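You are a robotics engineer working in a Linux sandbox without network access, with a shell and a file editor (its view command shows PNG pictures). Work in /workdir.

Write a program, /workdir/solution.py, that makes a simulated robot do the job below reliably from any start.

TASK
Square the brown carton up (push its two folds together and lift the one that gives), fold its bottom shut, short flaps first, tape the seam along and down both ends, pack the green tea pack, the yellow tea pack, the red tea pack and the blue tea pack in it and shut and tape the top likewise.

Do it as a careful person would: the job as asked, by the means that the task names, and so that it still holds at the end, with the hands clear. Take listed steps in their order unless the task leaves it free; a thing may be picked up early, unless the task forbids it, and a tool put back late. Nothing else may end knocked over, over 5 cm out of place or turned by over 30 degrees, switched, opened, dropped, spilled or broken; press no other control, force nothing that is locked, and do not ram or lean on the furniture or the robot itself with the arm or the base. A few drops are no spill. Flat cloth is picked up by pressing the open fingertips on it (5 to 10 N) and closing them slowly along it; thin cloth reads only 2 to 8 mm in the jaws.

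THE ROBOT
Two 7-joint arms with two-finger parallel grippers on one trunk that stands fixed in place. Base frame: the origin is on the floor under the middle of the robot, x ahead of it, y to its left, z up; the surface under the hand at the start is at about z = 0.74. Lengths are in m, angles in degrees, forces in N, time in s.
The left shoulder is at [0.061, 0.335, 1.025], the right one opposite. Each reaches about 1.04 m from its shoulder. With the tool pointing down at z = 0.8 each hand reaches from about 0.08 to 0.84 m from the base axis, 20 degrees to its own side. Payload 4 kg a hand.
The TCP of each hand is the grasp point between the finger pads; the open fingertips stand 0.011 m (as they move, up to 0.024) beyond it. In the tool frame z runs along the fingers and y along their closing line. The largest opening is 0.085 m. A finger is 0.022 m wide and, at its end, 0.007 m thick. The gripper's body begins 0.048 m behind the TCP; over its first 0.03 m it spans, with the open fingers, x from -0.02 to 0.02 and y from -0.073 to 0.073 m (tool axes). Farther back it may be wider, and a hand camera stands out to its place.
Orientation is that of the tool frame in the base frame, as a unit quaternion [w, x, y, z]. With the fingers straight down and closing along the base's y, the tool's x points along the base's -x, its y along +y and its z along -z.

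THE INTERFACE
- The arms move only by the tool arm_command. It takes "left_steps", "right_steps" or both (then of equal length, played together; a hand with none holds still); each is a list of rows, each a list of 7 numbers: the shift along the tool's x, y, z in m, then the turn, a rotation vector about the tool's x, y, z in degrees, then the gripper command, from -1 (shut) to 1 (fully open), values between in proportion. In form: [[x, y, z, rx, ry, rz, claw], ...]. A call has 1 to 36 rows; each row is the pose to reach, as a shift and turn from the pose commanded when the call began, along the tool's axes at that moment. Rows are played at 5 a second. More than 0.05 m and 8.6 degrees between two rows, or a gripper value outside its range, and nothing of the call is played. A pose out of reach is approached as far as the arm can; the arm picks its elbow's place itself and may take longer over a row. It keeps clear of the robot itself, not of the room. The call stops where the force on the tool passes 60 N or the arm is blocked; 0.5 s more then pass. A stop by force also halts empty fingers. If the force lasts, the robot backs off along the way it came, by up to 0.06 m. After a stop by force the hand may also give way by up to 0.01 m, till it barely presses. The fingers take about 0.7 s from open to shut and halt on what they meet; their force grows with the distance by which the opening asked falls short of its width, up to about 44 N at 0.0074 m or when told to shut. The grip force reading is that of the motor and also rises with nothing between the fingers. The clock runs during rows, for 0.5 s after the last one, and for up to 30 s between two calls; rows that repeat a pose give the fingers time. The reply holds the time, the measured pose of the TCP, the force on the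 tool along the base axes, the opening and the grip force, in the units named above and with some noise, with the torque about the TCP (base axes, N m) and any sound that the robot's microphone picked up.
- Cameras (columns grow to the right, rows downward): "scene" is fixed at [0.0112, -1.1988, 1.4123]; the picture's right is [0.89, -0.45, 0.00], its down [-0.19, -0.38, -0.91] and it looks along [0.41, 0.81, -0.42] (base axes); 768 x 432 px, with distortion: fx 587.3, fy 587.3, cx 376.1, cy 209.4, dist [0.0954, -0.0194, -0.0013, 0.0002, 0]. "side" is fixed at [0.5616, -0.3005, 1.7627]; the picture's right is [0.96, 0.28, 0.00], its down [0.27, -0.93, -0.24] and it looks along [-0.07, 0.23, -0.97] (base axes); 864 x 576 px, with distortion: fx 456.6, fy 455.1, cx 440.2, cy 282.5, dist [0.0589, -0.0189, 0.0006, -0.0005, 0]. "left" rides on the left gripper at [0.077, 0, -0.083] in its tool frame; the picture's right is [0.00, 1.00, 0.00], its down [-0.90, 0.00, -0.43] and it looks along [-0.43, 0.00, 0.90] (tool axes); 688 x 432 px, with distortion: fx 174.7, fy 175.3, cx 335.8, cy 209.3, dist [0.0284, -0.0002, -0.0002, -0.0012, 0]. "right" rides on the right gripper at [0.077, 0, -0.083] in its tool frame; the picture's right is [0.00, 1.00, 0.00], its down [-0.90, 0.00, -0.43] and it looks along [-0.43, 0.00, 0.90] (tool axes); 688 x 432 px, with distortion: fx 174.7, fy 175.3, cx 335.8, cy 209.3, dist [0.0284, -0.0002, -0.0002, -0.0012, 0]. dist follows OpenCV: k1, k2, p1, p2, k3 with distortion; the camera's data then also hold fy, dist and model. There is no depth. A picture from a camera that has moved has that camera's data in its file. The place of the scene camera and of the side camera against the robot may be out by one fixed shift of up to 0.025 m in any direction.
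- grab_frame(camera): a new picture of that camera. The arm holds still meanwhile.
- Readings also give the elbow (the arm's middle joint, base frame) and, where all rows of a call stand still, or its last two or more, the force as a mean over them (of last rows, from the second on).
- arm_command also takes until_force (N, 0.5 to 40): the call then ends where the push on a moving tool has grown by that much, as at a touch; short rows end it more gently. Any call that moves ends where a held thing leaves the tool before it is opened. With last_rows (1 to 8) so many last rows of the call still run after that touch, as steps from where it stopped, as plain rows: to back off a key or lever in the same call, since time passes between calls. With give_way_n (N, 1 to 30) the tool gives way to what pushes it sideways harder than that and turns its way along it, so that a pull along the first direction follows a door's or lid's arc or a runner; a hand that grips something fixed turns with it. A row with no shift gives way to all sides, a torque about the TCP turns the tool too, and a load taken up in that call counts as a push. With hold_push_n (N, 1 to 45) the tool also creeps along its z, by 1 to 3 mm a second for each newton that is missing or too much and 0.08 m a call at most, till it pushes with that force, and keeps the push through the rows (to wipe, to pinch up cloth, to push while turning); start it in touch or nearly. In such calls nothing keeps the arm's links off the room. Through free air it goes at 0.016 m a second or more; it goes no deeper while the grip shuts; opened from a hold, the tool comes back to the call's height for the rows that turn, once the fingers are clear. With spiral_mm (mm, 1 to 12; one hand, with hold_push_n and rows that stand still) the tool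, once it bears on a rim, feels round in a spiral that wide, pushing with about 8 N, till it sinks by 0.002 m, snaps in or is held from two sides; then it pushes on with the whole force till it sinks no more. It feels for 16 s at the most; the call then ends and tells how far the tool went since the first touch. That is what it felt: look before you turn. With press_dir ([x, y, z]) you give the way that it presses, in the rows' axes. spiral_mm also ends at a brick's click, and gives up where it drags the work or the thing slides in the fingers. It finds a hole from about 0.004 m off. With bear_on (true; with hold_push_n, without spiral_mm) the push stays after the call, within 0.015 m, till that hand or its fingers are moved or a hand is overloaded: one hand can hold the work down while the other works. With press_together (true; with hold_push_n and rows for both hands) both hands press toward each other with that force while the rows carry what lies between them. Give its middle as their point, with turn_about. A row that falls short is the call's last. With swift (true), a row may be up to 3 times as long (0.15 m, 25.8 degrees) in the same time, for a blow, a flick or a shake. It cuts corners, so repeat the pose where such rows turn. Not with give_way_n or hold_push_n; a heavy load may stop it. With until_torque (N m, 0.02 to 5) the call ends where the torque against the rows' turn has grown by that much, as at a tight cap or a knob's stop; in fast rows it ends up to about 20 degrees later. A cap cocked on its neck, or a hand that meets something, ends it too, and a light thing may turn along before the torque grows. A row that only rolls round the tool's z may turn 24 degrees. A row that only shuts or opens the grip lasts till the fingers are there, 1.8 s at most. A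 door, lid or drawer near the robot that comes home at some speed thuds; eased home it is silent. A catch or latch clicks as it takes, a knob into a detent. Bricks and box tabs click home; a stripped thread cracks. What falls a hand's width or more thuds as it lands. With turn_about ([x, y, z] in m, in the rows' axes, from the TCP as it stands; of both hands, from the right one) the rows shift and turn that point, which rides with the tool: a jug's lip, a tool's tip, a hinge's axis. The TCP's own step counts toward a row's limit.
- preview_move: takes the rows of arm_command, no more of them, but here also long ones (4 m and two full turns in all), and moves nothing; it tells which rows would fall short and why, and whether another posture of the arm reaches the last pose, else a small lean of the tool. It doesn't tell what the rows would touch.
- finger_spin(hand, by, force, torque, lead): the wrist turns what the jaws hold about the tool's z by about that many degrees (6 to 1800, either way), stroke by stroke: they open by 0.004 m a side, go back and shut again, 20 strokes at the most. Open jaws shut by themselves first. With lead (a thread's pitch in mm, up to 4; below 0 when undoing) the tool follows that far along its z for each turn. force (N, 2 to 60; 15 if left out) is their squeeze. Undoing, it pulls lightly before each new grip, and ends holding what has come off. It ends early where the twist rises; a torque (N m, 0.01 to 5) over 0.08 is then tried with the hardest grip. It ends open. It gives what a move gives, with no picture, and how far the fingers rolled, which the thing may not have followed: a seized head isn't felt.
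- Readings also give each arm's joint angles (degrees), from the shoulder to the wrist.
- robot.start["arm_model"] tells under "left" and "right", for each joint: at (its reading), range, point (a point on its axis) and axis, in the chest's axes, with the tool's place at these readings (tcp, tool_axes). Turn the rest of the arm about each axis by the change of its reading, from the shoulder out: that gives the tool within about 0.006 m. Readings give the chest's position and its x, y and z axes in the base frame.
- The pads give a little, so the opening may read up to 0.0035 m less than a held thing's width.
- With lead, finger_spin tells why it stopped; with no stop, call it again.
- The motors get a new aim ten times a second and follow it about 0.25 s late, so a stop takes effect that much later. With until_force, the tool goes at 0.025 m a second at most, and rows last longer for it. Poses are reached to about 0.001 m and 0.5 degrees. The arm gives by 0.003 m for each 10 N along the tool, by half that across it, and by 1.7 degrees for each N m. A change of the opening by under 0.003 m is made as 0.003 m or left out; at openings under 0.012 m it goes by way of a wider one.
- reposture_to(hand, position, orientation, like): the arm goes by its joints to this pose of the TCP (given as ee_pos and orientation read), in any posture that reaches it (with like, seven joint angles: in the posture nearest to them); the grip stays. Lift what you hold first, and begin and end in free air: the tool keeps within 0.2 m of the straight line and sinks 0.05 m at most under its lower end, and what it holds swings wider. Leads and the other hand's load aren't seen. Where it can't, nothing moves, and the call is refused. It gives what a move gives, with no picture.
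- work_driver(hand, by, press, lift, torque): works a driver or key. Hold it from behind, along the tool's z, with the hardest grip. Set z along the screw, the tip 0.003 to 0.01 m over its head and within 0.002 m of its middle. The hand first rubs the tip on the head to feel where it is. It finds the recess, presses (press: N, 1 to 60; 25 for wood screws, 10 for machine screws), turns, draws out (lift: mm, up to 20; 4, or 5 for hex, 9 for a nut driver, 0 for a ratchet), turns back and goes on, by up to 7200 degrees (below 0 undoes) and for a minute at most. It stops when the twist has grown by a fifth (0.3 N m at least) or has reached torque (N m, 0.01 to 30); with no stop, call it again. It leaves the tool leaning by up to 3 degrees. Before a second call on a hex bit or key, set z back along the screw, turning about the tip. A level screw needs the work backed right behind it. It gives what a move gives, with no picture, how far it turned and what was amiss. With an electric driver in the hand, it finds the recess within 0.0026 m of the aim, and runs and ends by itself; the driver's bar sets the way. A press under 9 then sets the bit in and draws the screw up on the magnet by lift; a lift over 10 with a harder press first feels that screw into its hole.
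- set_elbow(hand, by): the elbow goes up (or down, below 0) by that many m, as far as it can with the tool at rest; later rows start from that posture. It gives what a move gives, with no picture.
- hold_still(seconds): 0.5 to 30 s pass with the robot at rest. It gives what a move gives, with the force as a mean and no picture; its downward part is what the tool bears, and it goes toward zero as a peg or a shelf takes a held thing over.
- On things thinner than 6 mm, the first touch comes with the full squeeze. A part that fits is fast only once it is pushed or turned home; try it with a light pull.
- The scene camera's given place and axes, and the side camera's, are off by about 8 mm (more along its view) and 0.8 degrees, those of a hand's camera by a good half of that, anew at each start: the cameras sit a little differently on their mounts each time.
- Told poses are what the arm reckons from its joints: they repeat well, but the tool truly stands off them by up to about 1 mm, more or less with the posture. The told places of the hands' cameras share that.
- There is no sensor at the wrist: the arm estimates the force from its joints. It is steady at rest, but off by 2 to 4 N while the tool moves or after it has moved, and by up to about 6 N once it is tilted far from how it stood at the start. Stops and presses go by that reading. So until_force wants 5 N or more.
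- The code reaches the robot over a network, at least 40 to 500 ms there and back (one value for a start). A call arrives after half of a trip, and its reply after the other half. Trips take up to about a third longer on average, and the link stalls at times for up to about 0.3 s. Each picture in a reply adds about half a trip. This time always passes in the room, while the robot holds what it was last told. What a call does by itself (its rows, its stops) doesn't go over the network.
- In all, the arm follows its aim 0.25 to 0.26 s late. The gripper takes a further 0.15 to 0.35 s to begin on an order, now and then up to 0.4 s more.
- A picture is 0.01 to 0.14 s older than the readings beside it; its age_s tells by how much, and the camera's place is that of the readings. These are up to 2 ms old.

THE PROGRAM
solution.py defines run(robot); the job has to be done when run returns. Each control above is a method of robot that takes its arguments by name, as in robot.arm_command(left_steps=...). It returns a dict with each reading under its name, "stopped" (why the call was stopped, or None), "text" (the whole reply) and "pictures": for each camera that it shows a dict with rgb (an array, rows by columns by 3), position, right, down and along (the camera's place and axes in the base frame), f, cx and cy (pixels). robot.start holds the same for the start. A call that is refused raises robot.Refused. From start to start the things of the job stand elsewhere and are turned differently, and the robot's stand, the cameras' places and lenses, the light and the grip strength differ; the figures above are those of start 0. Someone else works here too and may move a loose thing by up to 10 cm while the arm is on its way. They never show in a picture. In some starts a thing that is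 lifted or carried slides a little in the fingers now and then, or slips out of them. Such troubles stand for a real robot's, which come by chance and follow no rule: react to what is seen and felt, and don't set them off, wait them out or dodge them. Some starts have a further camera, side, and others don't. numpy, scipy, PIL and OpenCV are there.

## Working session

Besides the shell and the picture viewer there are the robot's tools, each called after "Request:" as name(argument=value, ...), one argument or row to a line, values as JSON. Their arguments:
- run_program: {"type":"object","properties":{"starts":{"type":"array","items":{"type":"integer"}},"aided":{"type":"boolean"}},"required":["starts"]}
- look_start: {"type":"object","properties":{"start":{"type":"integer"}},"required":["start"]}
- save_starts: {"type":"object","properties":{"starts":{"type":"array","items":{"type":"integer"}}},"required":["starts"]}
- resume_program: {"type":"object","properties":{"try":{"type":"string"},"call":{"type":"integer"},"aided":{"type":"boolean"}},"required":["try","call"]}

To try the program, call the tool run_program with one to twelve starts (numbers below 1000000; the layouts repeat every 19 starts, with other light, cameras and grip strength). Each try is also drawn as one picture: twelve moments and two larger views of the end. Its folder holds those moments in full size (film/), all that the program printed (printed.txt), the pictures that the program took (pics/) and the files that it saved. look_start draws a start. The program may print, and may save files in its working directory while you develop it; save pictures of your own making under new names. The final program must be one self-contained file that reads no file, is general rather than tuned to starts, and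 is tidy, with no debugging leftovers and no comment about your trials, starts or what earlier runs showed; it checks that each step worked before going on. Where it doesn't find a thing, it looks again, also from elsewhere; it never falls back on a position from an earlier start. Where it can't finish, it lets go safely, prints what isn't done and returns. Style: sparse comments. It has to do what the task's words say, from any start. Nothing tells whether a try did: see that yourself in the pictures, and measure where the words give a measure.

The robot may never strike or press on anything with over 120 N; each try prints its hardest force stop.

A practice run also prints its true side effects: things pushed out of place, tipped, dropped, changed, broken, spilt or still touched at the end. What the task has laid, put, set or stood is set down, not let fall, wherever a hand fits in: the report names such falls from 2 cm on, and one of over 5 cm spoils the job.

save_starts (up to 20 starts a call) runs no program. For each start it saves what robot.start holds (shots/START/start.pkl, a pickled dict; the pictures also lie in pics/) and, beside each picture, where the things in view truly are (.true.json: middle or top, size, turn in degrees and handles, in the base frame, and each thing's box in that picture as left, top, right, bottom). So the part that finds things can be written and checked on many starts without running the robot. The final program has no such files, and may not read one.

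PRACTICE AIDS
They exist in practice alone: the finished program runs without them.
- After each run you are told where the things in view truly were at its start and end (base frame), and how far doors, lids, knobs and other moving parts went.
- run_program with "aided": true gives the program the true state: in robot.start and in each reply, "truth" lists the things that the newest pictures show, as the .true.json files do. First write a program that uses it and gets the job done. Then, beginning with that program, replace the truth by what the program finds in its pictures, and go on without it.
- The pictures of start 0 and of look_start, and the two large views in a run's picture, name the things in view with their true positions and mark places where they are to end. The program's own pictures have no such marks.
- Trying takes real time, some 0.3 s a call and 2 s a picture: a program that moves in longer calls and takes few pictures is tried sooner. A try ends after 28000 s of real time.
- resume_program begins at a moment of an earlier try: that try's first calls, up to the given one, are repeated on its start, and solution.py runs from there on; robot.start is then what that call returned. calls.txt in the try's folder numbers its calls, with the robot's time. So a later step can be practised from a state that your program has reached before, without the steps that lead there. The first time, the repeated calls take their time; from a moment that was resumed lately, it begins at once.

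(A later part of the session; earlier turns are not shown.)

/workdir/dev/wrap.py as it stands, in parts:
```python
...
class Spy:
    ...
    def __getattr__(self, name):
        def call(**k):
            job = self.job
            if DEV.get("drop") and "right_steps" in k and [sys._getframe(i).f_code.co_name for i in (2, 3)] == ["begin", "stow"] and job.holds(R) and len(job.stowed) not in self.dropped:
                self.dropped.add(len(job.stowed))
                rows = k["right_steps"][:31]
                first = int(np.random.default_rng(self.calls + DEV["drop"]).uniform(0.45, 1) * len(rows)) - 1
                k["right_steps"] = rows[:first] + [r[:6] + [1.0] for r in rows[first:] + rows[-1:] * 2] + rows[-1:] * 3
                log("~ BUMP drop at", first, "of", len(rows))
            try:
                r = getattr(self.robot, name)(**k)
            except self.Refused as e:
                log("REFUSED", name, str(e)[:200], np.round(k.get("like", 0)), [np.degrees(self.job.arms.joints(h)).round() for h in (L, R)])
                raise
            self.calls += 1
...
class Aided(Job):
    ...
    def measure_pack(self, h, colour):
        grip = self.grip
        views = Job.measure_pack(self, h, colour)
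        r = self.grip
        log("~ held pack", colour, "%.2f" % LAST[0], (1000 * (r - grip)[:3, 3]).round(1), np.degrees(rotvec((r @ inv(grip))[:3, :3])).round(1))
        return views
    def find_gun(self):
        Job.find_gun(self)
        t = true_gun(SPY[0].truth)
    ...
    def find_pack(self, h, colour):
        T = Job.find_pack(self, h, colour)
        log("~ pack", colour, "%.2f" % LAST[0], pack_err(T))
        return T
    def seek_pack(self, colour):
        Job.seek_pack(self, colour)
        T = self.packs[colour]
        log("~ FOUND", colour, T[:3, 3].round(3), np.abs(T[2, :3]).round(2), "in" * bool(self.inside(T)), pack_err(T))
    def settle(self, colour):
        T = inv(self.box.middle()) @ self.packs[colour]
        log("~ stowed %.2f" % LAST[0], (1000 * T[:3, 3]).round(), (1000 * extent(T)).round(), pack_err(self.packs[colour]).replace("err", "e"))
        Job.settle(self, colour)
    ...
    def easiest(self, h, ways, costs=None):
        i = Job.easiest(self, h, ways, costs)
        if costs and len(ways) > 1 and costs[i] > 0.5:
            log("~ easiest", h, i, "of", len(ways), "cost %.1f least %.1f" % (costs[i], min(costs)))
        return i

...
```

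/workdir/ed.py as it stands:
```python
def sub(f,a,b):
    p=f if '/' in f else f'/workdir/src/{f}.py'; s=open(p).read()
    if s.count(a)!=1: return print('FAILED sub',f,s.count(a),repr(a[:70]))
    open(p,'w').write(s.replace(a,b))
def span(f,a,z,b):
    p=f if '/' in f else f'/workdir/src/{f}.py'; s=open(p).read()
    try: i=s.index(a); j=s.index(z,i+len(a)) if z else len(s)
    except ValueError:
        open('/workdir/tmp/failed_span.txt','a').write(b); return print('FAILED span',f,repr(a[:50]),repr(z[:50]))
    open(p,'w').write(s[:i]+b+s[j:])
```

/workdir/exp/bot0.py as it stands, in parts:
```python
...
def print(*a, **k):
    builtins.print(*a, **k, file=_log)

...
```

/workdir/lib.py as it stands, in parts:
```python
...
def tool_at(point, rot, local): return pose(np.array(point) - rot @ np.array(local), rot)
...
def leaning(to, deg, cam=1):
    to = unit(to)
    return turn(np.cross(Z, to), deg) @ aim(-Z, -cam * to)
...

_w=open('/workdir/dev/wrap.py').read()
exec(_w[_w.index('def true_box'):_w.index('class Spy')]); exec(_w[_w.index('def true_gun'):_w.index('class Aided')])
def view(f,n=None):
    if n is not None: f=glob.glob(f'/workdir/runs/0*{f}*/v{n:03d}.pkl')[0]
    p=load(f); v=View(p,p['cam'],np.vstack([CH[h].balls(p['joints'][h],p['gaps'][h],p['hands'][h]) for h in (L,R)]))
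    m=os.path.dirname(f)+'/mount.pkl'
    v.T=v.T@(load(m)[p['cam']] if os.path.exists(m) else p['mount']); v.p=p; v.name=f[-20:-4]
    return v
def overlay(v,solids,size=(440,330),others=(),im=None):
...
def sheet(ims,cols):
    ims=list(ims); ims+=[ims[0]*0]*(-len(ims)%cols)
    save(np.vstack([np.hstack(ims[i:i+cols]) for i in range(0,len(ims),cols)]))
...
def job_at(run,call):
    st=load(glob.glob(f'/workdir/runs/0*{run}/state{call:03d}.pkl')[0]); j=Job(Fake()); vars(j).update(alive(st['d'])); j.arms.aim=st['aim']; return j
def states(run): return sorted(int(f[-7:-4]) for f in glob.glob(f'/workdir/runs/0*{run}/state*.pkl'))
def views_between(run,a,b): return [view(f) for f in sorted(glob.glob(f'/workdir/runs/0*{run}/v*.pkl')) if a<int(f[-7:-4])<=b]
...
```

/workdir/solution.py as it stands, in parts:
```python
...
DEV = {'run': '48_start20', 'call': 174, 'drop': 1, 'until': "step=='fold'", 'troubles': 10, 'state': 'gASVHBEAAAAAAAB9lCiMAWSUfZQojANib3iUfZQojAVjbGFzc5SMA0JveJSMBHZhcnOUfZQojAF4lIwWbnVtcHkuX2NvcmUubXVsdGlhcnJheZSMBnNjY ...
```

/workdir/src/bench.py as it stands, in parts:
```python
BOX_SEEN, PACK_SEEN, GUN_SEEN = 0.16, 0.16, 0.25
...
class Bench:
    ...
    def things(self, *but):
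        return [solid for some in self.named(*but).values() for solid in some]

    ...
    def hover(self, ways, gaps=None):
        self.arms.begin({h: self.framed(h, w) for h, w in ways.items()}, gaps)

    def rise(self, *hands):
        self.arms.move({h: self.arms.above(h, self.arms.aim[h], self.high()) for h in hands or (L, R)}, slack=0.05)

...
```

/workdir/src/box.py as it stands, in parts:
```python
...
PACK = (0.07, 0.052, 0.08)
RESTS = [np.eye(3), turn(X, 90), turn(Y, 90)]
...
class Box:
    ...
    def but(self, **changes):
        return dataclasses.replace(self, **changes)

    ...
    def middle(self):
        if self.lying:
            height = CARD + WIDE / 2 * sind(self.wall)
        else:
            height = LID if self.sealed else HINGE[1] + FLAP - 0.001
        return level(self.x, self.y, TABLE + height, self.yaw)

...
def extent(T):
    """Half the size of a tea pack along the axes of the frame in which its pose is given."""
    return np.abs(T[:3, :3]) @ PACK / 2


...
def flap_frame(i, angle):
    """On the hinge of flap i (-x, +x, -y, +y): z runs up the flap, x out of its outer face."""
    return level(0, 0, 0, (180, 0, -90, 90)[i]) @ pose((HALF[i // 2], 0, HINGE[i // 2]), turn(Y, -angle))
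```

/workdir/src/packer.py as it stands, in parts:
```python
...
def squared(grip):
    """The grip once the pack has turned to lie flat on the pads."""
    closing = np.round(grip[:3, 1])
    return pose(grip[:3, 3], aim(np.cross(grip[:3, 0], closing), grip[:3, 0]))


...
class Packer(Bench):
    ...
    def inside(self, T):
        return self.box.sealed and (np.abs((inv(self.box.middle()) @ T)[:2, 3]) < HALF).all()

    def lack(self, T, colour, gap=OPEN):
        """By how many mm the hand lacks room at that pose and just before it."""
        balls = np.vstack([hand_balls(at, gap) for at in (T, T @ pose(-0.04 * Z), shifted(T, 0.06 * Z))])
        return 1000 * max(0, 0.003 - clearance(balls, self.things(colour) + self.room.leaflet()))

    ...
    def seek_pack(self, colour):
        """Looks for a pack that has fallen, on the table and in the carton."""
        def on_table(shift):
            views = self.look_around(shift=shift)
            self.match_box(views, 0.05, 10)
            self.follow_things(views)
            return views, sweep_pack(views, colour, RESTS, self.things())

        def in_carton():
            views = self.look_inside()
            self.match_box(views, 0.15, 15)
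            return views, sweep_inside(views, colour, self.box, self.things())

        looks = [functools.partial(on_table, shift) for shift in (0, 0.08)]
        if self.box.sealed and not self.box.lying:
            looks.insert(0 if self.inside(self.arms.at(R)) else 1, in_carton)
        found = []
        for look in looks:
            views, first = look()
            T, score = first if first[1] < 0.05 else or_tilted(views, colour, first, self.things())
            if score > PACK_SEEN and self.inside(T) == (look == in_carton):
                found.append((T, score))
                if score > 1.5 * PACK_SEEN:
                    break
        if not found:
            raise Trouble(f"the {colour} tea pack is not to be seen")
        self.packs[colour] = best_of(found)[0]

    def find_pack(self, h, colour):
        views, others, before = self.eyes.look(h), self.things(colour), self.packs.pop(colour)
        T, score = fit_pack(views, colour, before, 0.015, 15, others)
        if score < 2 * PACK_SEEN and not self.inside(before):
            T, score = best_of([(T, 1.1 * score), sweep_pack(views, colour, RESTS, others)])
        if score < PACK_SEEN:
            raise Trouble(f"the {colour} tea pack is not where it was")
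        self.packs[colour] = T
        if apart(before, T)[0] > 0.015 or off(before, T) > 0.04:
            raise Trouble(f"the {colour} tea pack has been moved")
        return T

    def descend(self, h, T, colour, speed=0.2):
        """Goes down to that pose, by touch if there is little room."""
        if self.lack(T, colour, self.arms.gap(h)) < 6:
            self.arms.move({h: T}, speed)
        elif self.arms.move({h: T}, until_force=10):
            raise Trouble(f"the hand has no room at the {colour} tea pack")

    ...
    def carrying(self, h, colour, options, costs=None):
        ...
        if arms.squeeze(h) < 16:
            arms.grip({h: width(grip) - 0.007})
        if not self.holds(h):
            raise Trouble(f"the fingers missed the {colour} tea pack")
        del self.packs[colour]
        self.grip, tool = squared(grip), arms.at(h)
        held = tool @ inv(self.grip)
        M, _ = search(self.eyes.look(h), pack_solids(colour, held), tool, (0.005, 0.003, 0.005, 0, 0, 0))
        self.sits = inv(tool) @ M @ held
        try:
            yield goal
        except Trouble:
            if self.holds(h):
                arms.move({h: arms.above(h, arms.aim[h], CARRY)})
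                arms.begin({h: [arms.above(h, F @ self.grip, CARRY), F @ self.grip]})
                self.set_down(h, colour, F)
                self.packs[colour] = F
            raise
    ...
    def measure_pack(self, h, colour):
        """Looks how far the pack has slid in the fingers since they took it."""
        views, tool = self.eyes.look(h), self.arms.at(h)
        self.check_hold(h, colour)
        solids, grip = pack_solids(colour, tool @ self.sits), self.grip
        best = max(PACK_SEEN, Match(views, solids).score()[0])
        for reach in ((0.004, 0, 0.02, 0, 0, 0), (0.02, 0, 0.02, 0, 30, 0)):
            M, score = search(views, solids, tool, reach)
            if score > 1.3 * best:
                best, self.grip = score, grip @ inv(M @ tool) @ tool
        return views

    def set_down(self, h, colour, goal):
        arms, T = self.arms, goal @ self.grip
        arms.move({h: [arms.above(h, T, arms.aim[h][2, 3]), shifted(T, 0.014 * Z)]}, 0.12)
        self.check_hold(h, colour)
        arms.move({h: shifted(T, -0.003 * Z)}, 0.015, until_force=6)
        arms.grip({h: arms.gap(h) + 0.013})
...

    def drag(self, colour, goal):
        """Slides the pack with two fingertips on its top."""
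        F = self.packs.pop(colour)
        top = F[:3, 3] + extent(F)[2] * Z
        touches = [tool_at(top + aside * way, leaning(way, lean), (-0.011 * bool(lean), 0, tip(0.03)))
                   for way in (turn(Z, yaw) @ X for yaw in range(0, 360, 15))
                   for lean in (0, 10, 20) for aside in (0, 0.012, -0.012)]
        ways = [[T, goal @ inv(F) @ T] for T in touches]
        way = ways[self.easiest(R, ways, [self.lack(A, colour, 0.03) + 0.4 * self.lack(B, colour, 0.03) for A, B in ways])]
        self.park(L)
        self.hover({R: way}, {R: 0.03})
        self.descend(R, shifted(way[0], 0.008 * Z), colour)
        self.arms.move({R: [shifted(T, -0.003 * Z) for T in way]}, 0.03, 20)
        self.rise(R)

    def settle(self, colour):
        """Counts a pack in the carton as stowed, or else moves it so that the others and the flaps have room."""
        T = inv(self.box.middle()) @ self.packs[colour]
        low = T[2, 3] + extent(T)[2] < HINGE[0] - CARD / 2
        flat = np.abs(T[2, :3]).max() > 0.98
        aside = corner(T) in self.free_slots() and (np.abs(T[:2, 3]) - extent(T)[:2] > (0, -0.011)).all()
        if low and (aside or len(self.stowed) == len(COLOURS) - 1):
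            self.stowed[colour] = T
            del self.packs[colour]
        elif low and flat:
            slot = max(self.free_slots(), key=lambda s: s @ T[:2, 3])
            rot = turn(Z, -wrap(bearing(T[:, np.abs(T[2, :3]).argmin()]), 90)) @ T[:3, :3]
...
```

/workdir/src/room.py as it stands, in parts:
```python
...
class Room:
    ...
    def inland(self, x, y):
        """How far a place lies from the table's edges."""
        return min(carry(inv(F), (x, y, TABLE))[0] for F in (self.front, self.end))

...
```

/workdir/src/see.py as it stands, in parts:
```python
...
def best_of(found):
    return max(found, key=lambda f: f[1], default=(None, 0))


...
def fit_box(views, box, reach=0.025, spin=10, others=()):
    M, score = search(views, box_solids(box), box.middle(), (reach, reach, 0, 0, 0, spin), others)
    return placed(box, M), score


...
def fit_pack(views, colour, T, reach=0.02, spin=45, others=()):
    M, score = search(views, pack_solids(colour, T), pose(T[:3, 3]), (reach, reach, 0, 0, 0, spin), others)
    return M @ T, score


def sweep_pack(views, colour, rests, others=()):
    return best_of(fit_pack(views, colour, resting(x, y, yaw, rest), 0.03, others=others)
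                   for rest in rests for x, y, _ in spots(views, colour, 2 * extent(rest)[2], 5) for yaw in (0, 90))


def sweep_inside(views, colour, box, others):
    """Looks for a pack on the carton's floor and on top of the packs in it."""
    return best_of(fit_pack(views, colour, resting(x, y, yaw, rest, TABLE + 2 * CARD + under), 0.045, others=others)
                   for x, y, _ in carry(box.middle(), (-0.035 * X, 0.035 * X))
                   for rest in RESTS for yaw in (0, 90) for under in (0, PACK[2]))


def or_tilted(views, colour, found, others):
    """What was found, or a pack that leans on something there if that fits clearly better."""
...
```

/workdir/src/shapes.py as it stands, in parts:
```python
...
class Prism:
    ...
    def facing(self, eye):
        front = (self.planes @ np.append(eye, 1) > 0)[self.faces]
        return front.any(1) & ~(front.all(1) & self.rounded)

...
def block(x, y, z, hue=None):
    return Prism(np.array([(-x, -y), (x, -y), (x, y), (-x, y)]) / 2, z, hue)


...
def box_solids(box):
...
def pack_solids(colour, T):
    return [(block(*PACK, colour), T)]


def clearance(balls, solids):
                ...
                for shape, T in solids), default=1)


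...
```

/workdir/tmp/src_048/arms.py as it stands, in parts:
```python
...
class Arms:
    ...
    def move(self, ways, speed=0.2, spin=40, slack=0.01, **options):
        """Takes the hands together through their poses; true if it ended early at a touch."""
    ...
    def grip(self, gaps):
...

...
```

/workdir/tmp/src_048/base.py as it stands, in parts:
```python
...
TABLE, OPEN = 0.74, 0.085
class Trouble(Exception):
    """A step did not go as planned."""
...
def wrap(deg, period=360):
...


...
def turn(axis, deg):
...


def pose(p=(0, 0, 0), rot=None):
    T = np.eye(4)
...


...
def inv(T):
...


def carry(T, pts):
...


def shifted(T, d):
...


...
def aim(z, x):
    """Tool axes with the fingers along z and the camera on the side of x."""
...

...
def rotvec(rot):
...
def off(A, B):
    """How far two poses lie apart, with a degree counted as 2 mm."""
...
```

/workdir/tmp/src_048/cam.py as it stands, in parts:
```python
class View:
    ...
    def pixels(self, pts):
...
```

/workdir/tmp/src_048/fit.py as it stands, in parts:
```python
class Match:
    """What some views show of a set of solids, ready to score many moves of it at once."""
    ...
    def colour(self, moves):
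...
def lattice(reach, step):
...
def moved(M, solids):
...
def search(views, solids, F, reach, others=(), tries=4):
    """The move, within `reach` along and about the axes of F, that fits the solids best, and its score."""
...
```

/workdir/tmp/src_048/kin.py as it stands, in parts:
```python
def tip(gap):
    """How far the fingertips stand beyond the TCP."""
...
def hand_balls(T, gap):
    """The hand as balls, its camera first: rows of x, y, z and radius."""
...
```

View /workdir/tmp/a.png

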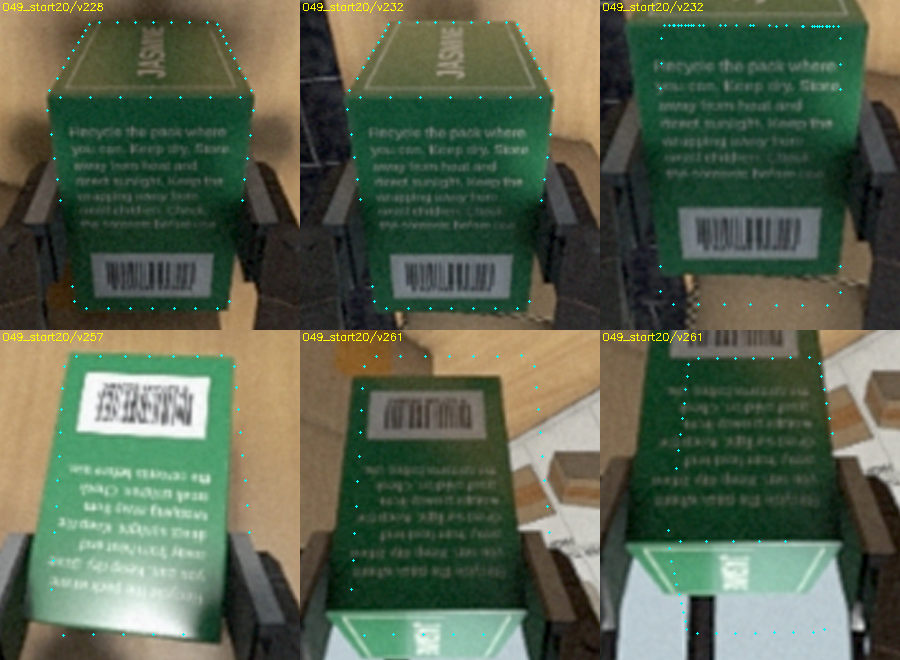

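```bash
cd /workdir && cat > tmp/e.py <<'E'
from ed import *
sub('shapes','''        front = (self.planes @ np.append(eye, 1) > 0)[self.faces]''','''        front = (self.planes @ np.append(eye, 1) > 0.08 * np.linalg.norm(eye))[self.faces]''')
sub('packer','''        self.sits = inv(tool) @ M @ held
''','''        self.sits = inv(tool) @ (M @ held if off(held, M @ held) < 0.006 else held)
''')
span('packer','''        solids, grip = pack_solids(colour, tool @ self.sits), self.grip''','''        return views

    def set_down''','''        solids, grip = pack_solids(colour, tool @ self.sits), self.grip

        def slid(angle, reach):
            first = tool @ pose(rot=turn(Y, angle)) @ inv(tool)
            M, score = search(views, moved(first, solids), tool, reach)
            return M @ first, score

        best = max(PACK_SEEN, Match(views, solids).score()[0])
        for M, score in (slid(0, (0.004, 0, 0.02, 0, 0, 0)),
                         best_of(slid(angle, (0.02, 0, 0.02, 0, 5, 0)) for angle in range(-30, 31, 10))):
            if score > 1.3 * best:
                best, self.grip = score, grip @ inv(M @ tool) @ tool
''')
span('packer','''    def drag(self''','''    def settle''','''    def drag(self, colour, goal):
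        """Slides the pack with two fingertips on its top, while the left hand holds the carton by a flap."""
        def cost(T):
            return self.lack(T, colour, 0.03) + 1000 * max(0, 0.01 - clearance(hand_balls(T, 0.03), left_hand))

        arms, F = self.arms, self.packs.pop(colour)
        pinches = [self.box.middle() @ flap_frame(0, -28) @ pose(0.066 * Z, aim(-Z, side)) for side in (Y, -Y)]
        pinches = [[T @ pose(-0.05 * Z), T] for T in pinches]
        pinch = pinches[self.easiest(L, pinches)]
        left_hand = [(block(0.09, 0.1, 0.3), pinch[1] @ pose(-0.18 * Z))]
        top = F[:3, 3] + extent(F)[2] * Z
        touches = [tool_at(top + aside * way, leaning(way, lean), (-0.011 * bool(lean), 0, tip(0.03)))
                   for way in (turn(Z, yaw) @ X for yaw in range(0, 360, 15))
                   for lean in (0, 10, 20) for aside in (0, 0.012, -0.012)]
        ways = [[T, goal @ inv(F) @ T] for T in touches]
        way = ways[self.easiest(R, ways, [cost(A) + 0.4 * cost(B) for A, B in ways])]
        self.hover({L: pinch, R: way}, {L: OPEN, R: 0.03})
        arms.move({L: pinch}, 0.1)
        arms.grip({L: 0})
        self.descend(R, shifted(way[0], 0.008 * Z), colour)
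        arms.move({R: [shifted(T, -0.003 * Z) for T in way] + [shifted(way[1], 0.01 * Z)]}, 0.03, 20)
        arms.grip({L: OPEN})
        arms.move({L: pinch[0]}, 0.1)
        self.rise()

''')
E
./py tmp/e.py; cat > tmp/t.py <<'E'
from lib import *
import re
def meas(views,solids,tool):
    def slid(angle, reach):
        first = tool @ pose(rot=turn(Y, angle)) @ inv(tool)
        M, score = search(views, moved(first, solids), tool, reach)
        return M @ first, score
    s0=Match(views, solids).score()[0]; best = max(PACK_SEEN, s0); out=np.eye(4); ss=[s0]
    for M, score in (slid(0, (0.004, 0, 0.02, 0, 0, 0)), best_of(slid(angle, (0.02, 0, 0.02, 0, 5, 0)) for angle in range(-30, 31, 10))):
        ss.append(score)
        if score > 1.3 * best: best,out=score,M
    return out,ss
ims=[]
for st,n0,a,b in ((217,222,228,232),(245,252,257,261)):
    j=job_at('49_start20',st)
    v0,va,vb=[view('49_start20',n) for n in (n0,a,b)]
    F,s=best_of([fit_pack([v0],'green',j.packs['green'],0.015,15,j.things('green')),sweep_pack([v0],'green',RESTS,j.things('green'))])
    tool=va.p['hands'][R]; grip=squared(inv(F)@tool); held=tool@inv(grip)
    M,s=search([va],pack_solids('green',held),tool,(0.005,0.003,0.005,0,0,0))
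    sits=inv(tool)@(M@held if off(held,M@held)<.006 else held); t2=vb.p['hands'][R]
    M,ss=meas([vb],pack_solids('green',t2@sits),t2); E=inv(t2)@M@t2
    print(np.round(ss,2),(1000*E[:3,3]).round(1),np.degrees(rotvec(E[:3,:3])).round(1))
    ims+=[overlay(vb,pack_solids('green',M@t2@sits),(300,330))]
sheet(ims,2)
E
./py tmp/t.py
```

```text
[0.33 0.35 0.4 ] [0. 0. 0.] [0. 0. 0.]
[0.01 0.26 0.35] [1.2 0.  7.6] [  0.  -12.5   0. ]
```

View /workdir/tmp/a.png

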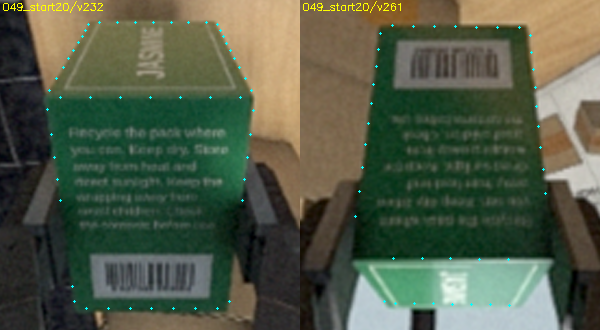

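```bash
cd /workdir && ./mk run=49_start20 call=410 troubles=3 && head -3 runs/049_start20/calls.txt && tail -2 runs/049_start20/calls.txt
```

```text
resume runs/049_start20 call 410
1 1.9 s arm_command
2 3.3 s hold_still
3 3.7 s grab_frame
524 1112.9 s arm_command
525 1114.0 s arm_command
```

Request:
resume_program(
  try="049_start20",
  call=410,
  aided=true,
)

```text
start 20: the program ran to its end; ended at 1101 s after 91 calls; force stops 0; side effects: tea pack yellow was dropped, not set down; tea pack was let fall 21 cm into its place; picture: runs/050_start20/film.png
truly, at the start (base frame, m): brown carton middle [0.535, -0.214, 0.742], turned -98.0 degrees; tea pack middle [0.434, -0.024, 0.78], turned -58.0 degrees; brown carton inside top [0.49, -0.208, 0.813], turned -98.0 degrees; tea pack middle [0.413, 0.08, 0.78], turned -121.0 degrees; tea pack middle [0.553, -0.009, 0.78], turned 153.0 degrees; tea pack middle [0.554, 0.093, 0.78], turned 49.0 degrees; brown carton left bottom flap middle [0.457, -0.173, 0.748], turned to 0.0 degrees (shut 90.0, open 0.0); brown carton left wall middle [0.539, -0.184, 0.748], turned to 2.0 degrees (shut 90.0, open 0.0); brown carton front bottom flap middle [0.449, -0.203, 0.742], turned to 0.0 degrees (shut 90.0, open 0.0); brown carton back wall middle [0.516, -0.353, 0.751], turned to 178.0 degrees (shut 90.0, open 0.0); brown carton back bottom flap middle [0.43, -0.341, 0.751], turned to 0.0 degrees (shut 90.0, open 0.0); brown carton left top flap middle [0.62, -0.195, 0.748], turned to 0.0 degrees (shut 90.0, open 0.0); brown carton front top flap middle [0.62, -0.226, 0.742], turned to 0.0 degrees (shut 90.0, open 0.0); brown carton right bottom flap middle [0.43, -0.372, 0.744], turned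 to -0.0 degrees (shut 90.0, open 0.0); brown carton back top flap middle [0.602, -0.364, 0.751], turned to 0.0 degrees (shut 90.0, open 0.0); carton leaflet middle [0.804, -0.121, 0.873], turned -71.0 degrees
truly, at the end (base frame, m): 
truly, parts that move: brown carton left bottom flap turns from 90 (shut) to 0 (open) degrees: 0 at the start, 0 to 89.9 on the way, 89.8 at the end; brown carton left wall turns from 90 (shut) to 0 (open) degrees: 2 at the start, 2 to 89.9 on the way, 89.9 at the end; brown carton front bottom flap turns from 90 (shut) to 0 (open) degrees: 0 at the start, 0 to 90.2 on the way, 90.2 at the end; brown carton back wall turns from 90 (shut) to 0 (open) degrees: 178 at the start, 90.1 to 178 on the way, 90.1 at the end; brown carton back bottom flap turns from 90 (shut) to 0 (open) degrees: 0 at the start, 0 to 90.2 on the way, 90.2 at the end; brown carton left top flap turns from 90 (shut) to 0 (open) degrees: 0 at the start, -4.2 to 1.9 on the way, 1.3 at the end; brown carton front top flap turns from 90 (shut) to 0 (open) degrees: 0 at the start, -0.2 to 0.7 on the way, 0.7 at the end; brown carton right bottom flap turns from 90 (shut) to 0 (open) degrees: -0 at the start, -0 to 89.9 on the way, 89.9 at the end
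stow: the red tea pack has been moved
stow: the red tea pack has been moved
stow: the red tea pack has been moved
```

```bash
cd /workdir && ./nt 50_start20 | cut -c1-400; ./lg 50_start20 410 425 150
```

```text
;stow @410 cpu 1;stowed 0.00 [-42. -23. -19.] [46. 42. 26.] ;easiest right 213 of 216 cost 7.6 least 7.6
stow @418 cpu 1;inside red 0.16;tilted red 0.16;sweep red 0.32;tilted red 0.32;FOUND red [ 0.489 -0.148  0.775] [1. 0. 0.]  
stow @446 cpu 16;easiest right 18 of 84 cost 1.5 least 1.5;pack red 0.34 ;held pack red 0.29 [-5.3  0.   0. ] [-0.  -3.2  0. ]
stow @468 cpu 19;sweep red 0.30;!! stow the red tea pack has been moved
stow @476 cpu 20;easiest right 0 of 84 cost 1.5 least 1.5;sweep red 0.38;!! stow the red tea pack has been moved
stow @486 cpu 23;easiest right 2 of 84 cost 2.4 least 1.5;sweep red 0.32;!! stow the red tea pack has been moved
stow @494 cpu 25;easiest right 0 of 84 cost 1.5 least 1.5;sweep red 0.08;!! stow the red tea pack is not where it was;STOP troubles;
411 drag:16 L:F1,2,0 g84.7 R:F1,-1,0 g30.4
412 drag:17 L:F0,0,0 g84.7
413 drag:18 L:F2,0,0 g3.4 s34
414 descend:3 R:F1,0,-2 g30.4
415 drag:20 R:F1,0,-1 g30.4
416 drag:21 L:F1,0,1 g85.1 s0
417 drag:22 L:e0,-1,2 F0,0,0 g85.1
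418 drag:23 L:e0,0,2 F0,3,-1 g85.1 R:F1,-2,-2 g30.4
== 23 stow call 418 cpu 1
419 park:2 L:F-1,0,0 g85.1
420 look_inside:5 R:F0,-1,0 g85.1
423 look_inside:5 R:F1,0,-1 g85.1
424 look_inside:5 R:F0,-1,0 g85.1
```

View /workdir/runs/050_start20/film.png

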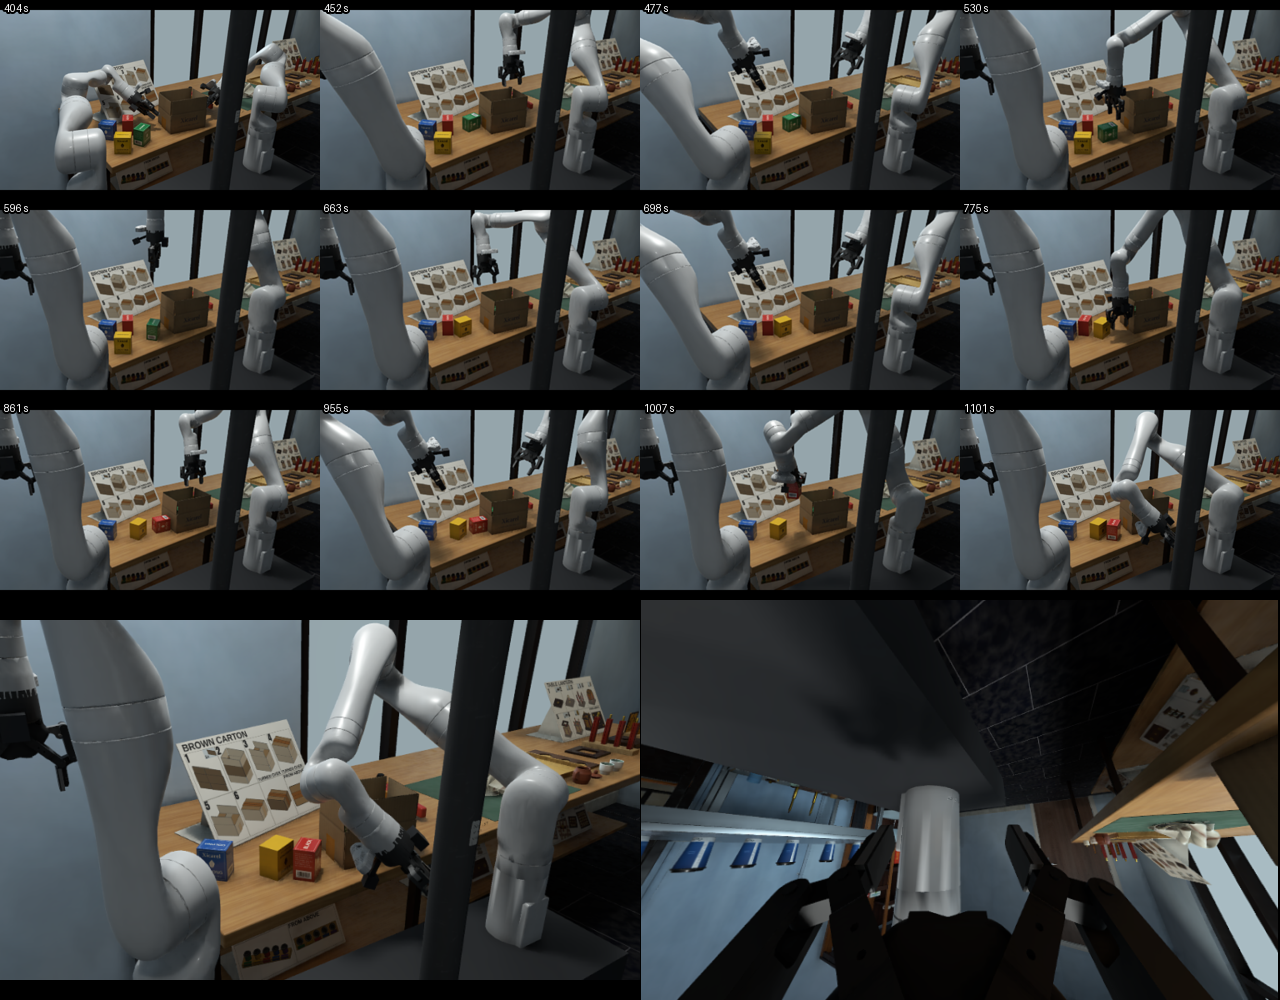

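```bash
cd /workdir && cat > tmp/t.py <<'E'
from lib import *
ims=[]
S=states('50_start20'); print(S)
for a,b in ((468,476),(476,486),(486,494)):
    j,k=job_at('50_start20',a),job_at('50_start20',b)
    v=views_between('50_start20',a,b)[-1]
    T,s=fit_pack([v],'red',j.packs['red'],0.015,15,j.things('red'))
    print(j.packs['red'][:3,3],s,k.packs['red'][:3,3],Match([v],pack_solids('red',k.packs['red']),j.things('red')).count,Match([v],pack_solids('red',T),j.things('red')).count)
    im=v.rgb.copy()
    for q in v.pixels(carry(k.packs['red'],block(*PACK,'red').points)): cv2.circle(im,tuple(np.round(q).astype(int)),1,(0,255,255),-1)
    ims+=[overlay(v,pack_solids('red',T),(420,264)),cv2.resize(im,(420,264))]
sheet(ims,2)
E
./py tmp/t.py
```

```text
[410, 418, 446, 468, 476, 486, 494]
[ 0.45   -0.0955  0.78  ] 0.2680457013560341 [ 0.4329 -0.1083  0.766 ] 65 63
[ 0.4329 -0.1083  0.766 ] 0.23195705086110088 [ 0.6057 -0.1898  0.766 ] 35 63
[ 0.6057 -0.1898  0.766 ] 0.04007590132827324 [ 0.129  -0.2658  0.766 ] 61 57
```

View /workdir/tmp/a.png

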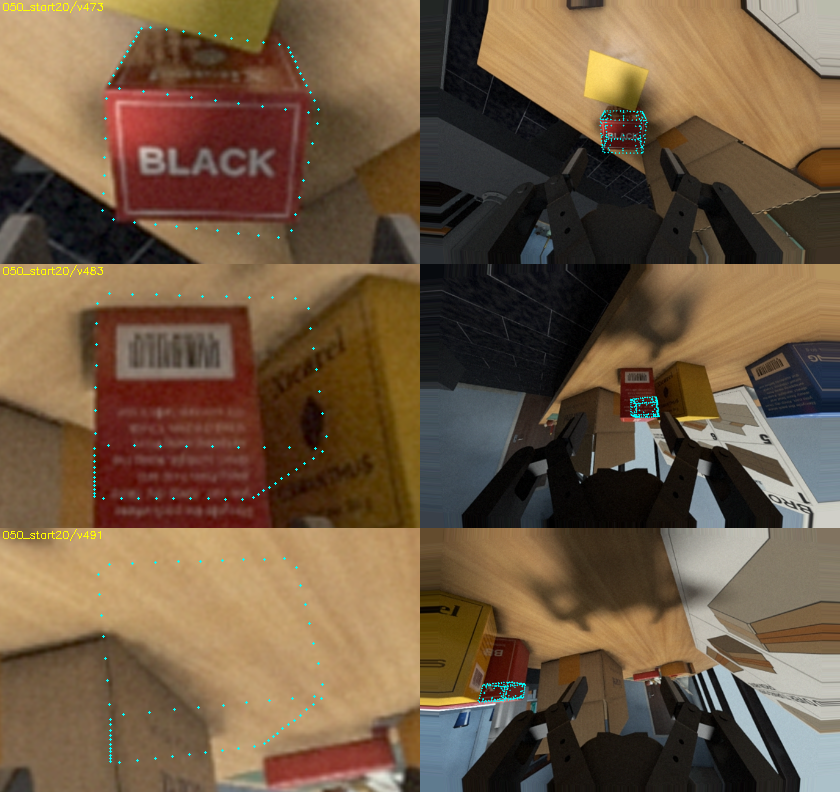

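```bash
cd /workdir && cat > tmp/e.py <<'E'
from ed import *
span('packer','''        if score < 2 * PACK_SEEN and not self.inside(before):''','''        return T

    def descend''','''        if score < 0.75 * PACK_SEEN or off(before, T) > (0.03 if score > 2 * PACK_SEEN else 0.012):
            raise Trouble(f"the {colour} tea pack is not where it was")
        self.packs[colour] = T
''')
sub('packer','''            if score > PACK_SEEN and self.inside(T) == (look == in_carton):''','''            if score > PACK_SEEN and self.inside(T) == (look == in_carton) and self.room.inland(*T[:2, 3]) > -0.01:''')
sub('packer','''        """Looks for a pack that has fallen, on the table and in the carton."""''','''        """Looks from several sides for a pack that is gone, on the table and in the carton."""''')
sub('/workdir/dev/wrap.py','uniform(0.45, 1)','uniform(DEV.get("from", 0.45), 1)')
E
./py tmp/e.py; ./mk run=48_start20 call=174 drop=2 from=0.75 "until=step=='fold'"
```

```text
resume runs/048_start20 call 174
```

Request:
resume_program(
  try="048_start20",
  call=174,
  aided=true,
)

```text
start 20: the program ran to its end; ended at 1186 s after 331 calls; force stops 0; side effects: tea pack green was dropped, not set down; tea pack was let fall 19 cm into its place; picture: runs/051_start20/film.png
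truly, at the start (base frame, m): brown carton middle [0.535, -0.214, 0.742], turned -98.0 degrees; tea pack middle [0.434, -0.024, 0.78], turned -58.0 degrees; brown carton inside top [0.49, -0.208, 0.813], turned -98.0 degrees; tea pack middle [0.413, 0.08, 0.78], turned -121.0 degrees; tea pack middle [0.553, -0.009, 0.78], turned 153.0 degrees; tea pack middle [0.554, 0.093, 0.78], turned 49.0 degrees; brown carton left bottom flap middle [0.457, -0.173, 0.748], turned to 0.0 degrees (shut 90.0, open 0.0); brown carton left wall middle [0.539, -0.184, 0.748], turned to 2.0 degrees (shut 90.0, open 0.0); brown carton front bottom flap middle [0.449, -0.203, 0.742], turned to 0.0 degrees (shut 90.0, open 0.0); brown carton back wall middle [0.516, -0.353, 0.751], turned to 178.0 degrees (shut 90.0, open 0.0); brown carton back bottom flap middle [0.43, -0.341, 0.751], turned to 0.0 degrees (shut 90.0, open 0.0); brown carton left top flap middle [0.62, -0.195, 0.748], turned to 0.0 degrees (shut 90.0, open 0.0); brown carton front top flap middle [0.62, -0.226, 0.742], turned to 0.0 degrees (shut 90.0, open 0.0); brown carton right bottom flap middle [0.43, -0.372, 0.744], turned to -0.0 degrees (shut 90.0, open 0.0); brown carton back top flap middle [0.602, -0.364, 0.751], turned to 0.0 degrees (shut 90.0, open 0.0); carton leaflet middle [0.804, -0.121, 0.873], turned -71.0 degrees
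truly, at the end (base frame, m): brown carton middle [0.561, -0.293, 0.792], turned -99.0 degrees; tea pack middle [0.502, -0.235, 0.783], turned -40.0 degrees; brown carton inside top [0.49, -0.283, 0.748], turned -99.0 degrees; tea pack middle [0.413, 0.08, 0.78], turned -121.0 degrees; tea pack middle [0.553, -0.009, 0.78], turned 153.0 degrees; tea pack middle [0.554, 0.093, 0.78], turned 49.0 degrees; brown carton right top flap middle [0.475, -0.383, 0.875], turned to -0.0 degrees (shut 90.0, open 0.0); brown carton front top flap middle [0.562, -0.294, 0.879], turned to -0.2 degrees (shut 90.0, open 0.0); brown carton back top flap middle [0.42, -0.272, 0.879], turned to 1.0 degrees (shut 90.0, open 0.0); brown carton left top flap middle [0.506, -0.182, 0.875], turned to -0.7 degrees (shut 90.0, open 0.0); brown carton right wall middle [0.475, -0.383, 0.793], turned to 89.9 degrees (shut 90.0, open 0.0); brown carton back wall middle [0.419, -0.272, 0.793], turned to 90.1 degrees (shut 90.0, open 0.0); brown carton right bottom flap middle [0.48, -0.348, 0.746], turned to 89.8 degrees (shut 90.0, open 0.0); brown carton left wall middle [0.505, -0.182, 0.793], turned to 89.9 degrees (shut 90.0, open 0.0); brown carton front bottom flap middle [0.526, -0.288, 0.742], turned to 89.7 degrees (shut 90.0, open 0.0); brown carton back bottom flap middle [0.454, -0.277, 0.742], turned to 90.2 degrees (shut 90.0, open 0.0)
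truly, parts that move: brown carton left bottom flap turns from 90 (shut) to 0 (open) degrees: 0 at the start, 0 to 89.9 on the way, 89.8 at the end; brown carton left wall turns from 90 (shut) to 0 (open) degrees: 2 at the start, 2 to 89.9 on the way, 89.9 at the end; brown carton front bottom flap turns from 90 (shut) to 0 (open) degrees: 0 at the start, 0 to 90.2 on the way, 89.7 at the end; brown carton back wall turns from 90 (shut) to 0 (open) degrees: 178 at the start, 90.1 to 178 on the way, 90.1 at the end; brown carton back bottom flap turns from 90 (shut) to 0 (open) degrees: 0 at the start, 0 to 90.2 on the way, 90.2 at the end; brown carton left top flap turns from 90 (shut) to 0 (open) degrees: 0 at the start, -0.7 to 0 on the way, -0.7 at the end; brown carton front top flap turns from 90 (shut) to 0 (open) degrees: 0 at the start, -0.2 to 0 on the way, -0.2 at the end; brown carton right bottom flap turns from 90 (shut) to 0 (open) degrees: -0 at the start, -0 to 89.9 on the way, 89.8 at the end
stow: the green tea pack slipped out of the fingers
stow: the green tea pack is not to be seen
turn_crosswise: things are not as the last step should have left them
stow: the green tea pack is not to be seen
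turn_crosswise: things are not as the last step should have left them
stow: the green tea pack is not to be seen
turn_crosswise: things are not as the last step should have left them
stow: the green tea pack is not to be seen
turn_crosswise: things are not as the last step should have left them
stow: the green tea pack is not to be seen
turn_crosswise: things are not as the last step should have left them
stow: the green tea pack is not to be seen
```

```bash
cd /workdir; ./nt 51_start20 | cut -c1-300
```

```text
;stow @174 cpu 0;pack green 0.48 err 0.5mm 0.0;BUMP drop at 12 of 17;!! stow the green tea pack slipped out of the fingers
stow @192 cpu 1;inside green 0.11;tilted green 0.11;sweep green 0.12;tilted green 0.13;sweep green 0.10;tilted green 0.10;!! stow the green tea pack is not to be seen
turn_crosswise @232 cpu 18;!! turn_crosswise things are not as the last step should have left them
stow @244 cpu 23;sweep green 0.29;tilted green 0.29;inside green 0.09;tilted green 0.09;sweep green 0.10;tilted green 0.10;!! stow the green tea pack is not to be seen
turn_crosswise @287 cpu 40;!! turn_crosswise things are not as the last step should have left them
stow @297 cpu 44;sweep green 0.30;tilted green 0.30;inside green 0.09;tilted green 0.09;sweep green 0.10;tilted green 0.10;!! stow the green tea pack is not to be seen
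turn_crosswise @340 cpu 60;!! turn_crosswise things are not as the last step should have left them
stow @350 cpu 64;sweep green 0.29;tilted green 0.29;inside green 0.09;tilted green 0.09;sweep green 0.10;tilted green 0.10;!! stow the green tea pack is not to be seen
turn_crosswise @393 cpu 81;!! turn_crosswise things are not as the last step should have left them
stow @403 cpu 84;sweep green 0.28;tilted green 0.28;inside green 0.08;tilted green 0.08;sweep green 0.10;tilted green 0.10;!! stow the green tea pack is not to be seen
turn_crosswise @446 cpu 102;!! turn_crosswise things are not as the last step should have left them
stow @459 cpu 107;sweep green 0.29;tilted green 0.29;inside green 0.09;tilted green 0.09;sweep green 0.10;tilted green 0.11;!! stow the green tea pack is not to be seen;END ['packing the green tea pack', 'packing the yellow tea pack', 'packing the red tea pack', 'packing the blu;
```

```bash
cd /workdir && grep -E "^~ box|^==|^~ (inside|sweep)" runs/051_start20/log.txt | head -24 | cut -c1-120; grep -E "^~ box" runs/049_start20/log.txt | head -12 | cut -c1-120; cat > tmp/t.py <<'E'
from lib import *
j=job_at('51_start20',192)
vs=views_between('51_start20',192,232); print([v.name for v in vs])
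sheet([overlay(v,box_solids(j.box),(330,250)) for v in vs[:4]+vs[10:14]],4)
E
./py tmp/t.py
```

```text
== 10 stow call 174 cpu 0
== 11 stow call 192 cpu 1
~ box 0.26 0.633 -0.304 y-99.0 w90.0 f[0 0 0 21]  err 0.1 144.2 y-0.5 w-0.1
~ inside green 0.11
~ box 0.17 0.633 -0.305 y-99.2 w90.0 f[0 0 0 21]  err 1.4 144.6 y-0.7 w-0.1
~ sweep green 0.12
~ box 0.18 0.633 -0.305 y-99.0 w90.0 f[0 0 0 24]  err 1.5 144.8 y-0.6 w-0.1
~ sweep green 0.10
== 12 turn_crosswise call 232 cpu 18
~ box 0.28 0.492 -0.285 y-99.7 w90.0 f[0 0 0 3]  err 2.0 2.8 y-1.2 w-0.1
== 13 stow call 244 cpu 23
~ box 0.32 0.490 -0.283 y-98.6 w90.0 f[0 0 0 0]  err 0.6 0.4 y-0.1 w-0.1
~ sweep green 0.29
~ box 0.24 0.633 -0.304 y-99.1 w90.0 f[0 0 0 0]  err 0.0 144.5 y-0.6 w-0.1
~ inside green 0.09
~ box 0.19 0.632 -0.305 y-97.8 w90.0 f[6 6 0 -6]  err 0.8 144.0 y0.7 w-0.1
~ sweep green 0.10
== 14 turn_crosswise call 287 cpu 40
~ box 0.30 0.491 -0.284 y-97.4 w90.0 f[0 6 0 3]  err 1.5 0.8 y1.1 w-0.1
== 15 stow call 297 cpu 44
~ box 0.32 0.491 -0.283 y-98.5 w90.0 f[0 0 0 0]  err 0.3 0.8 y-0.0 w-0.1
~ sweep green 0.30
~ box 0.24 0.633 -0.303 y-98.9 w90.0 f[0 -6 0 0]  err -0.5 144.1 y-0.4 w-0.1
~ inside green 0.09
~ box 0.27 0.485 -0.289 y-97.5 w90.0 f[0 0 0 0]  err -0.9 -0.2 y-0.0 w-0.1
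~ box 0.32 0.485 -0.290 y-97.4 w90.0 f[0 0 0 0]  err 0.7 0.3 y0.1 w-0.1
~ box 0.26 0.483 -0.299 y-94.8 w90.0 f[0 0 0 0]  err -0.7 -0.2 y0.0 w-0.1
~ box 0.25 0.484 -0.302 y-94.5 w90.0 f[0 0 0 0]  err -0.8 -0.2 y-0.1 w-0.1
~ box 0.33 0.484 -0.303 y-94.6 w90.0 f[0 0 0 0]  err 0.7 0.2 y-0.1 w-0.1
~ box 0.27 0.483 -0.304 y-93.8 w90.0 f[0 0 3 -3]  err 1.9 -1.4 y0.7 w-0.1
~ box 0.24 0.480 -0.304 y-93.6 w90.0 f[0 0 3 -3]  err 0.9 -1.5 y0.6 w-0.1
~ box 0.24 0.478 -0.302 y-94.9 w90.0 f[0 0 3 -3]  err 0.7 -1.8 y0.6 w-0.1
~ box 0.25 0.475 -0.300 y-95.7 w90.0 f[0 0 3 -3]  err 0.7 -1.6 y0.5 w-0.1
~ box 0.22 0.473 -0.298 y-95.7 w90.0 f[0 0 3 -3]  err 0.6 -1.4 y0.6 w-0.1
~ box 0.22 0.471 -0.297 y-96.2 w90.0 f[0 0 3 -3]  err 0.4 -1.2 y0.4 w-0.1
~ box 0.21 0.470 -0.296 y-96.3 w90.0 f[0 0 3 -3]  err 0.5 -1.4 y0.5 w-0.1
['051_start20/v196', '051_start20/v199', '051_start20/v202', '051_start20/v205', '051_start20/v208', '051_start20/v209', '051_start20/v212', '051_start20/v213', '051_start20/v216', '051_start20/v217', '051_start20/v220', '051_start20/v221', '051_start20/v224', '051_start20/v225', '051_start20/v228', '051_start20/v229']
```

View /workdir/tmp/a.png

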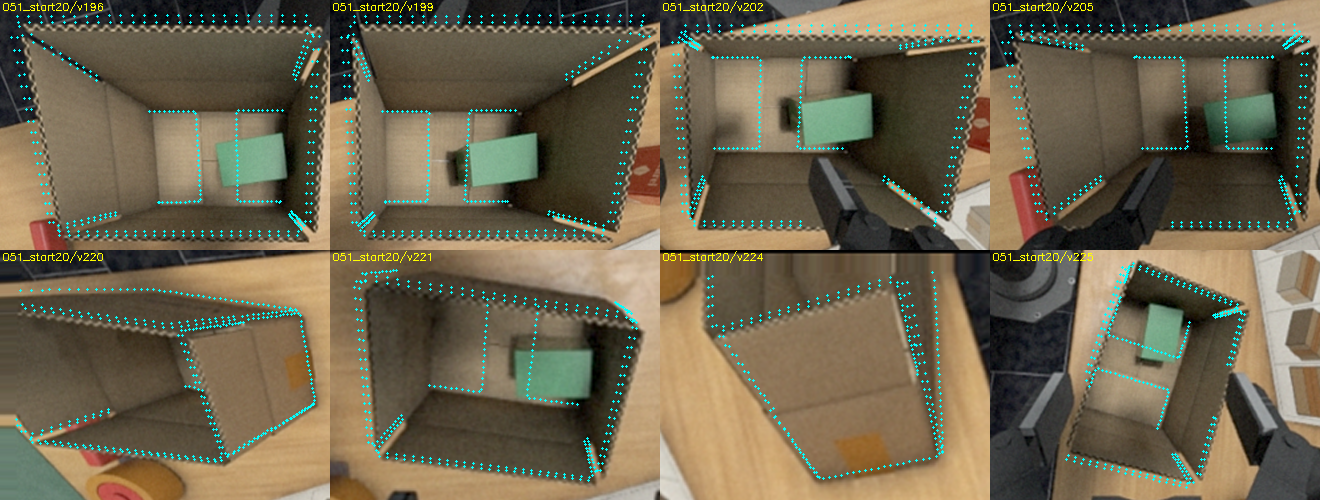

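```bash
cd /workdir && cat > tmp/t.py <<'E'
from lib import *
j=job_at('51_start20',192)
vs=views_between('51_start20',192,232)
o=j.things('carton')
for V in (vs[:4],vs[4:10],vs[10:16],vs[:1],vs[2:3]):
    out=[]
    for x,y in lattice((.1,.1),(.1,.1)):
        b,s=fit_box(V,j.box.but(x=j.box.x+x,y=j.box.y+y),.05,15,o); m=Match(V,box_solids(b),o)
        out.append((round(s,2),m.count,round(1000*(b.x-.490)),round(1000*(b.y+.283)),round(m.colour(np.eye(4)[None])[0],2)))
    print(np.array(sorted(out)[::-1][:3]).tolist())
b,s=fit_box(vs[:4],j.box,.05,15,o); j.box=b
T,s=sweep_inside(vs[:4],'green',b,j.things()); print(T.round(3),s)
print(or_tilted(vs[:4],'green',(T,s),j.things()))
E
./py tmp/t.py
```

```text
[[0.26, 747.0, 143.0, -21.0, 0.91], [0.22, 1267.0, 0.0, 1.0, 0.88], [0.14, 721.0, 132.0, -87.0, 0.93]]
[[0.31, 1799.0, 1.0, 0.0, 0.92], [0.16, 1714.0, 143.0, -22.0, 0.9], [0.12, 1932.0, 10.0, 55.0, 0.92]]
[[0.33, 1659.0, 1.0, 0.0, 0.92], [0.18, 1622.0, 143.0, -22.0, 0.92], [0.14, 1208.0, -16.0, -105.0, 0.94]]
[[0.23, 334.0, 0.0, 1.0, 0.9], [0.17, 183.0, -143.0, 22.0, 0.49], [0.13, 334.0, 13.0, 83.0, 0.94]]
[[0.37, 155.0, 143.0, -21.0, 0.93], [0.27, 88.0, 134.0, -80.0, 0.94], [0.25, 308.0, -1.0, 0.0, 0.86]]
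[[-0.    -1.    -0.007  0.502]
 [ 0.    -0.007  1.    -0.234]
 [-1.     0.     0.     0.782]
 [ 0.     0.     0.     1.   ]] 0.4328189792820052
(array([[-0.    , -1.    , -0.0066,  0.5021],
       [ 0.    , -0.0066,  1.    , -0.2344],
       [-1.    ,  0.    ,  0.    ,  0.782 ],
       [ 0.    ,  0.    ,  0.    ,  1.    ]]), np.float64(0.43281897928200513))
```

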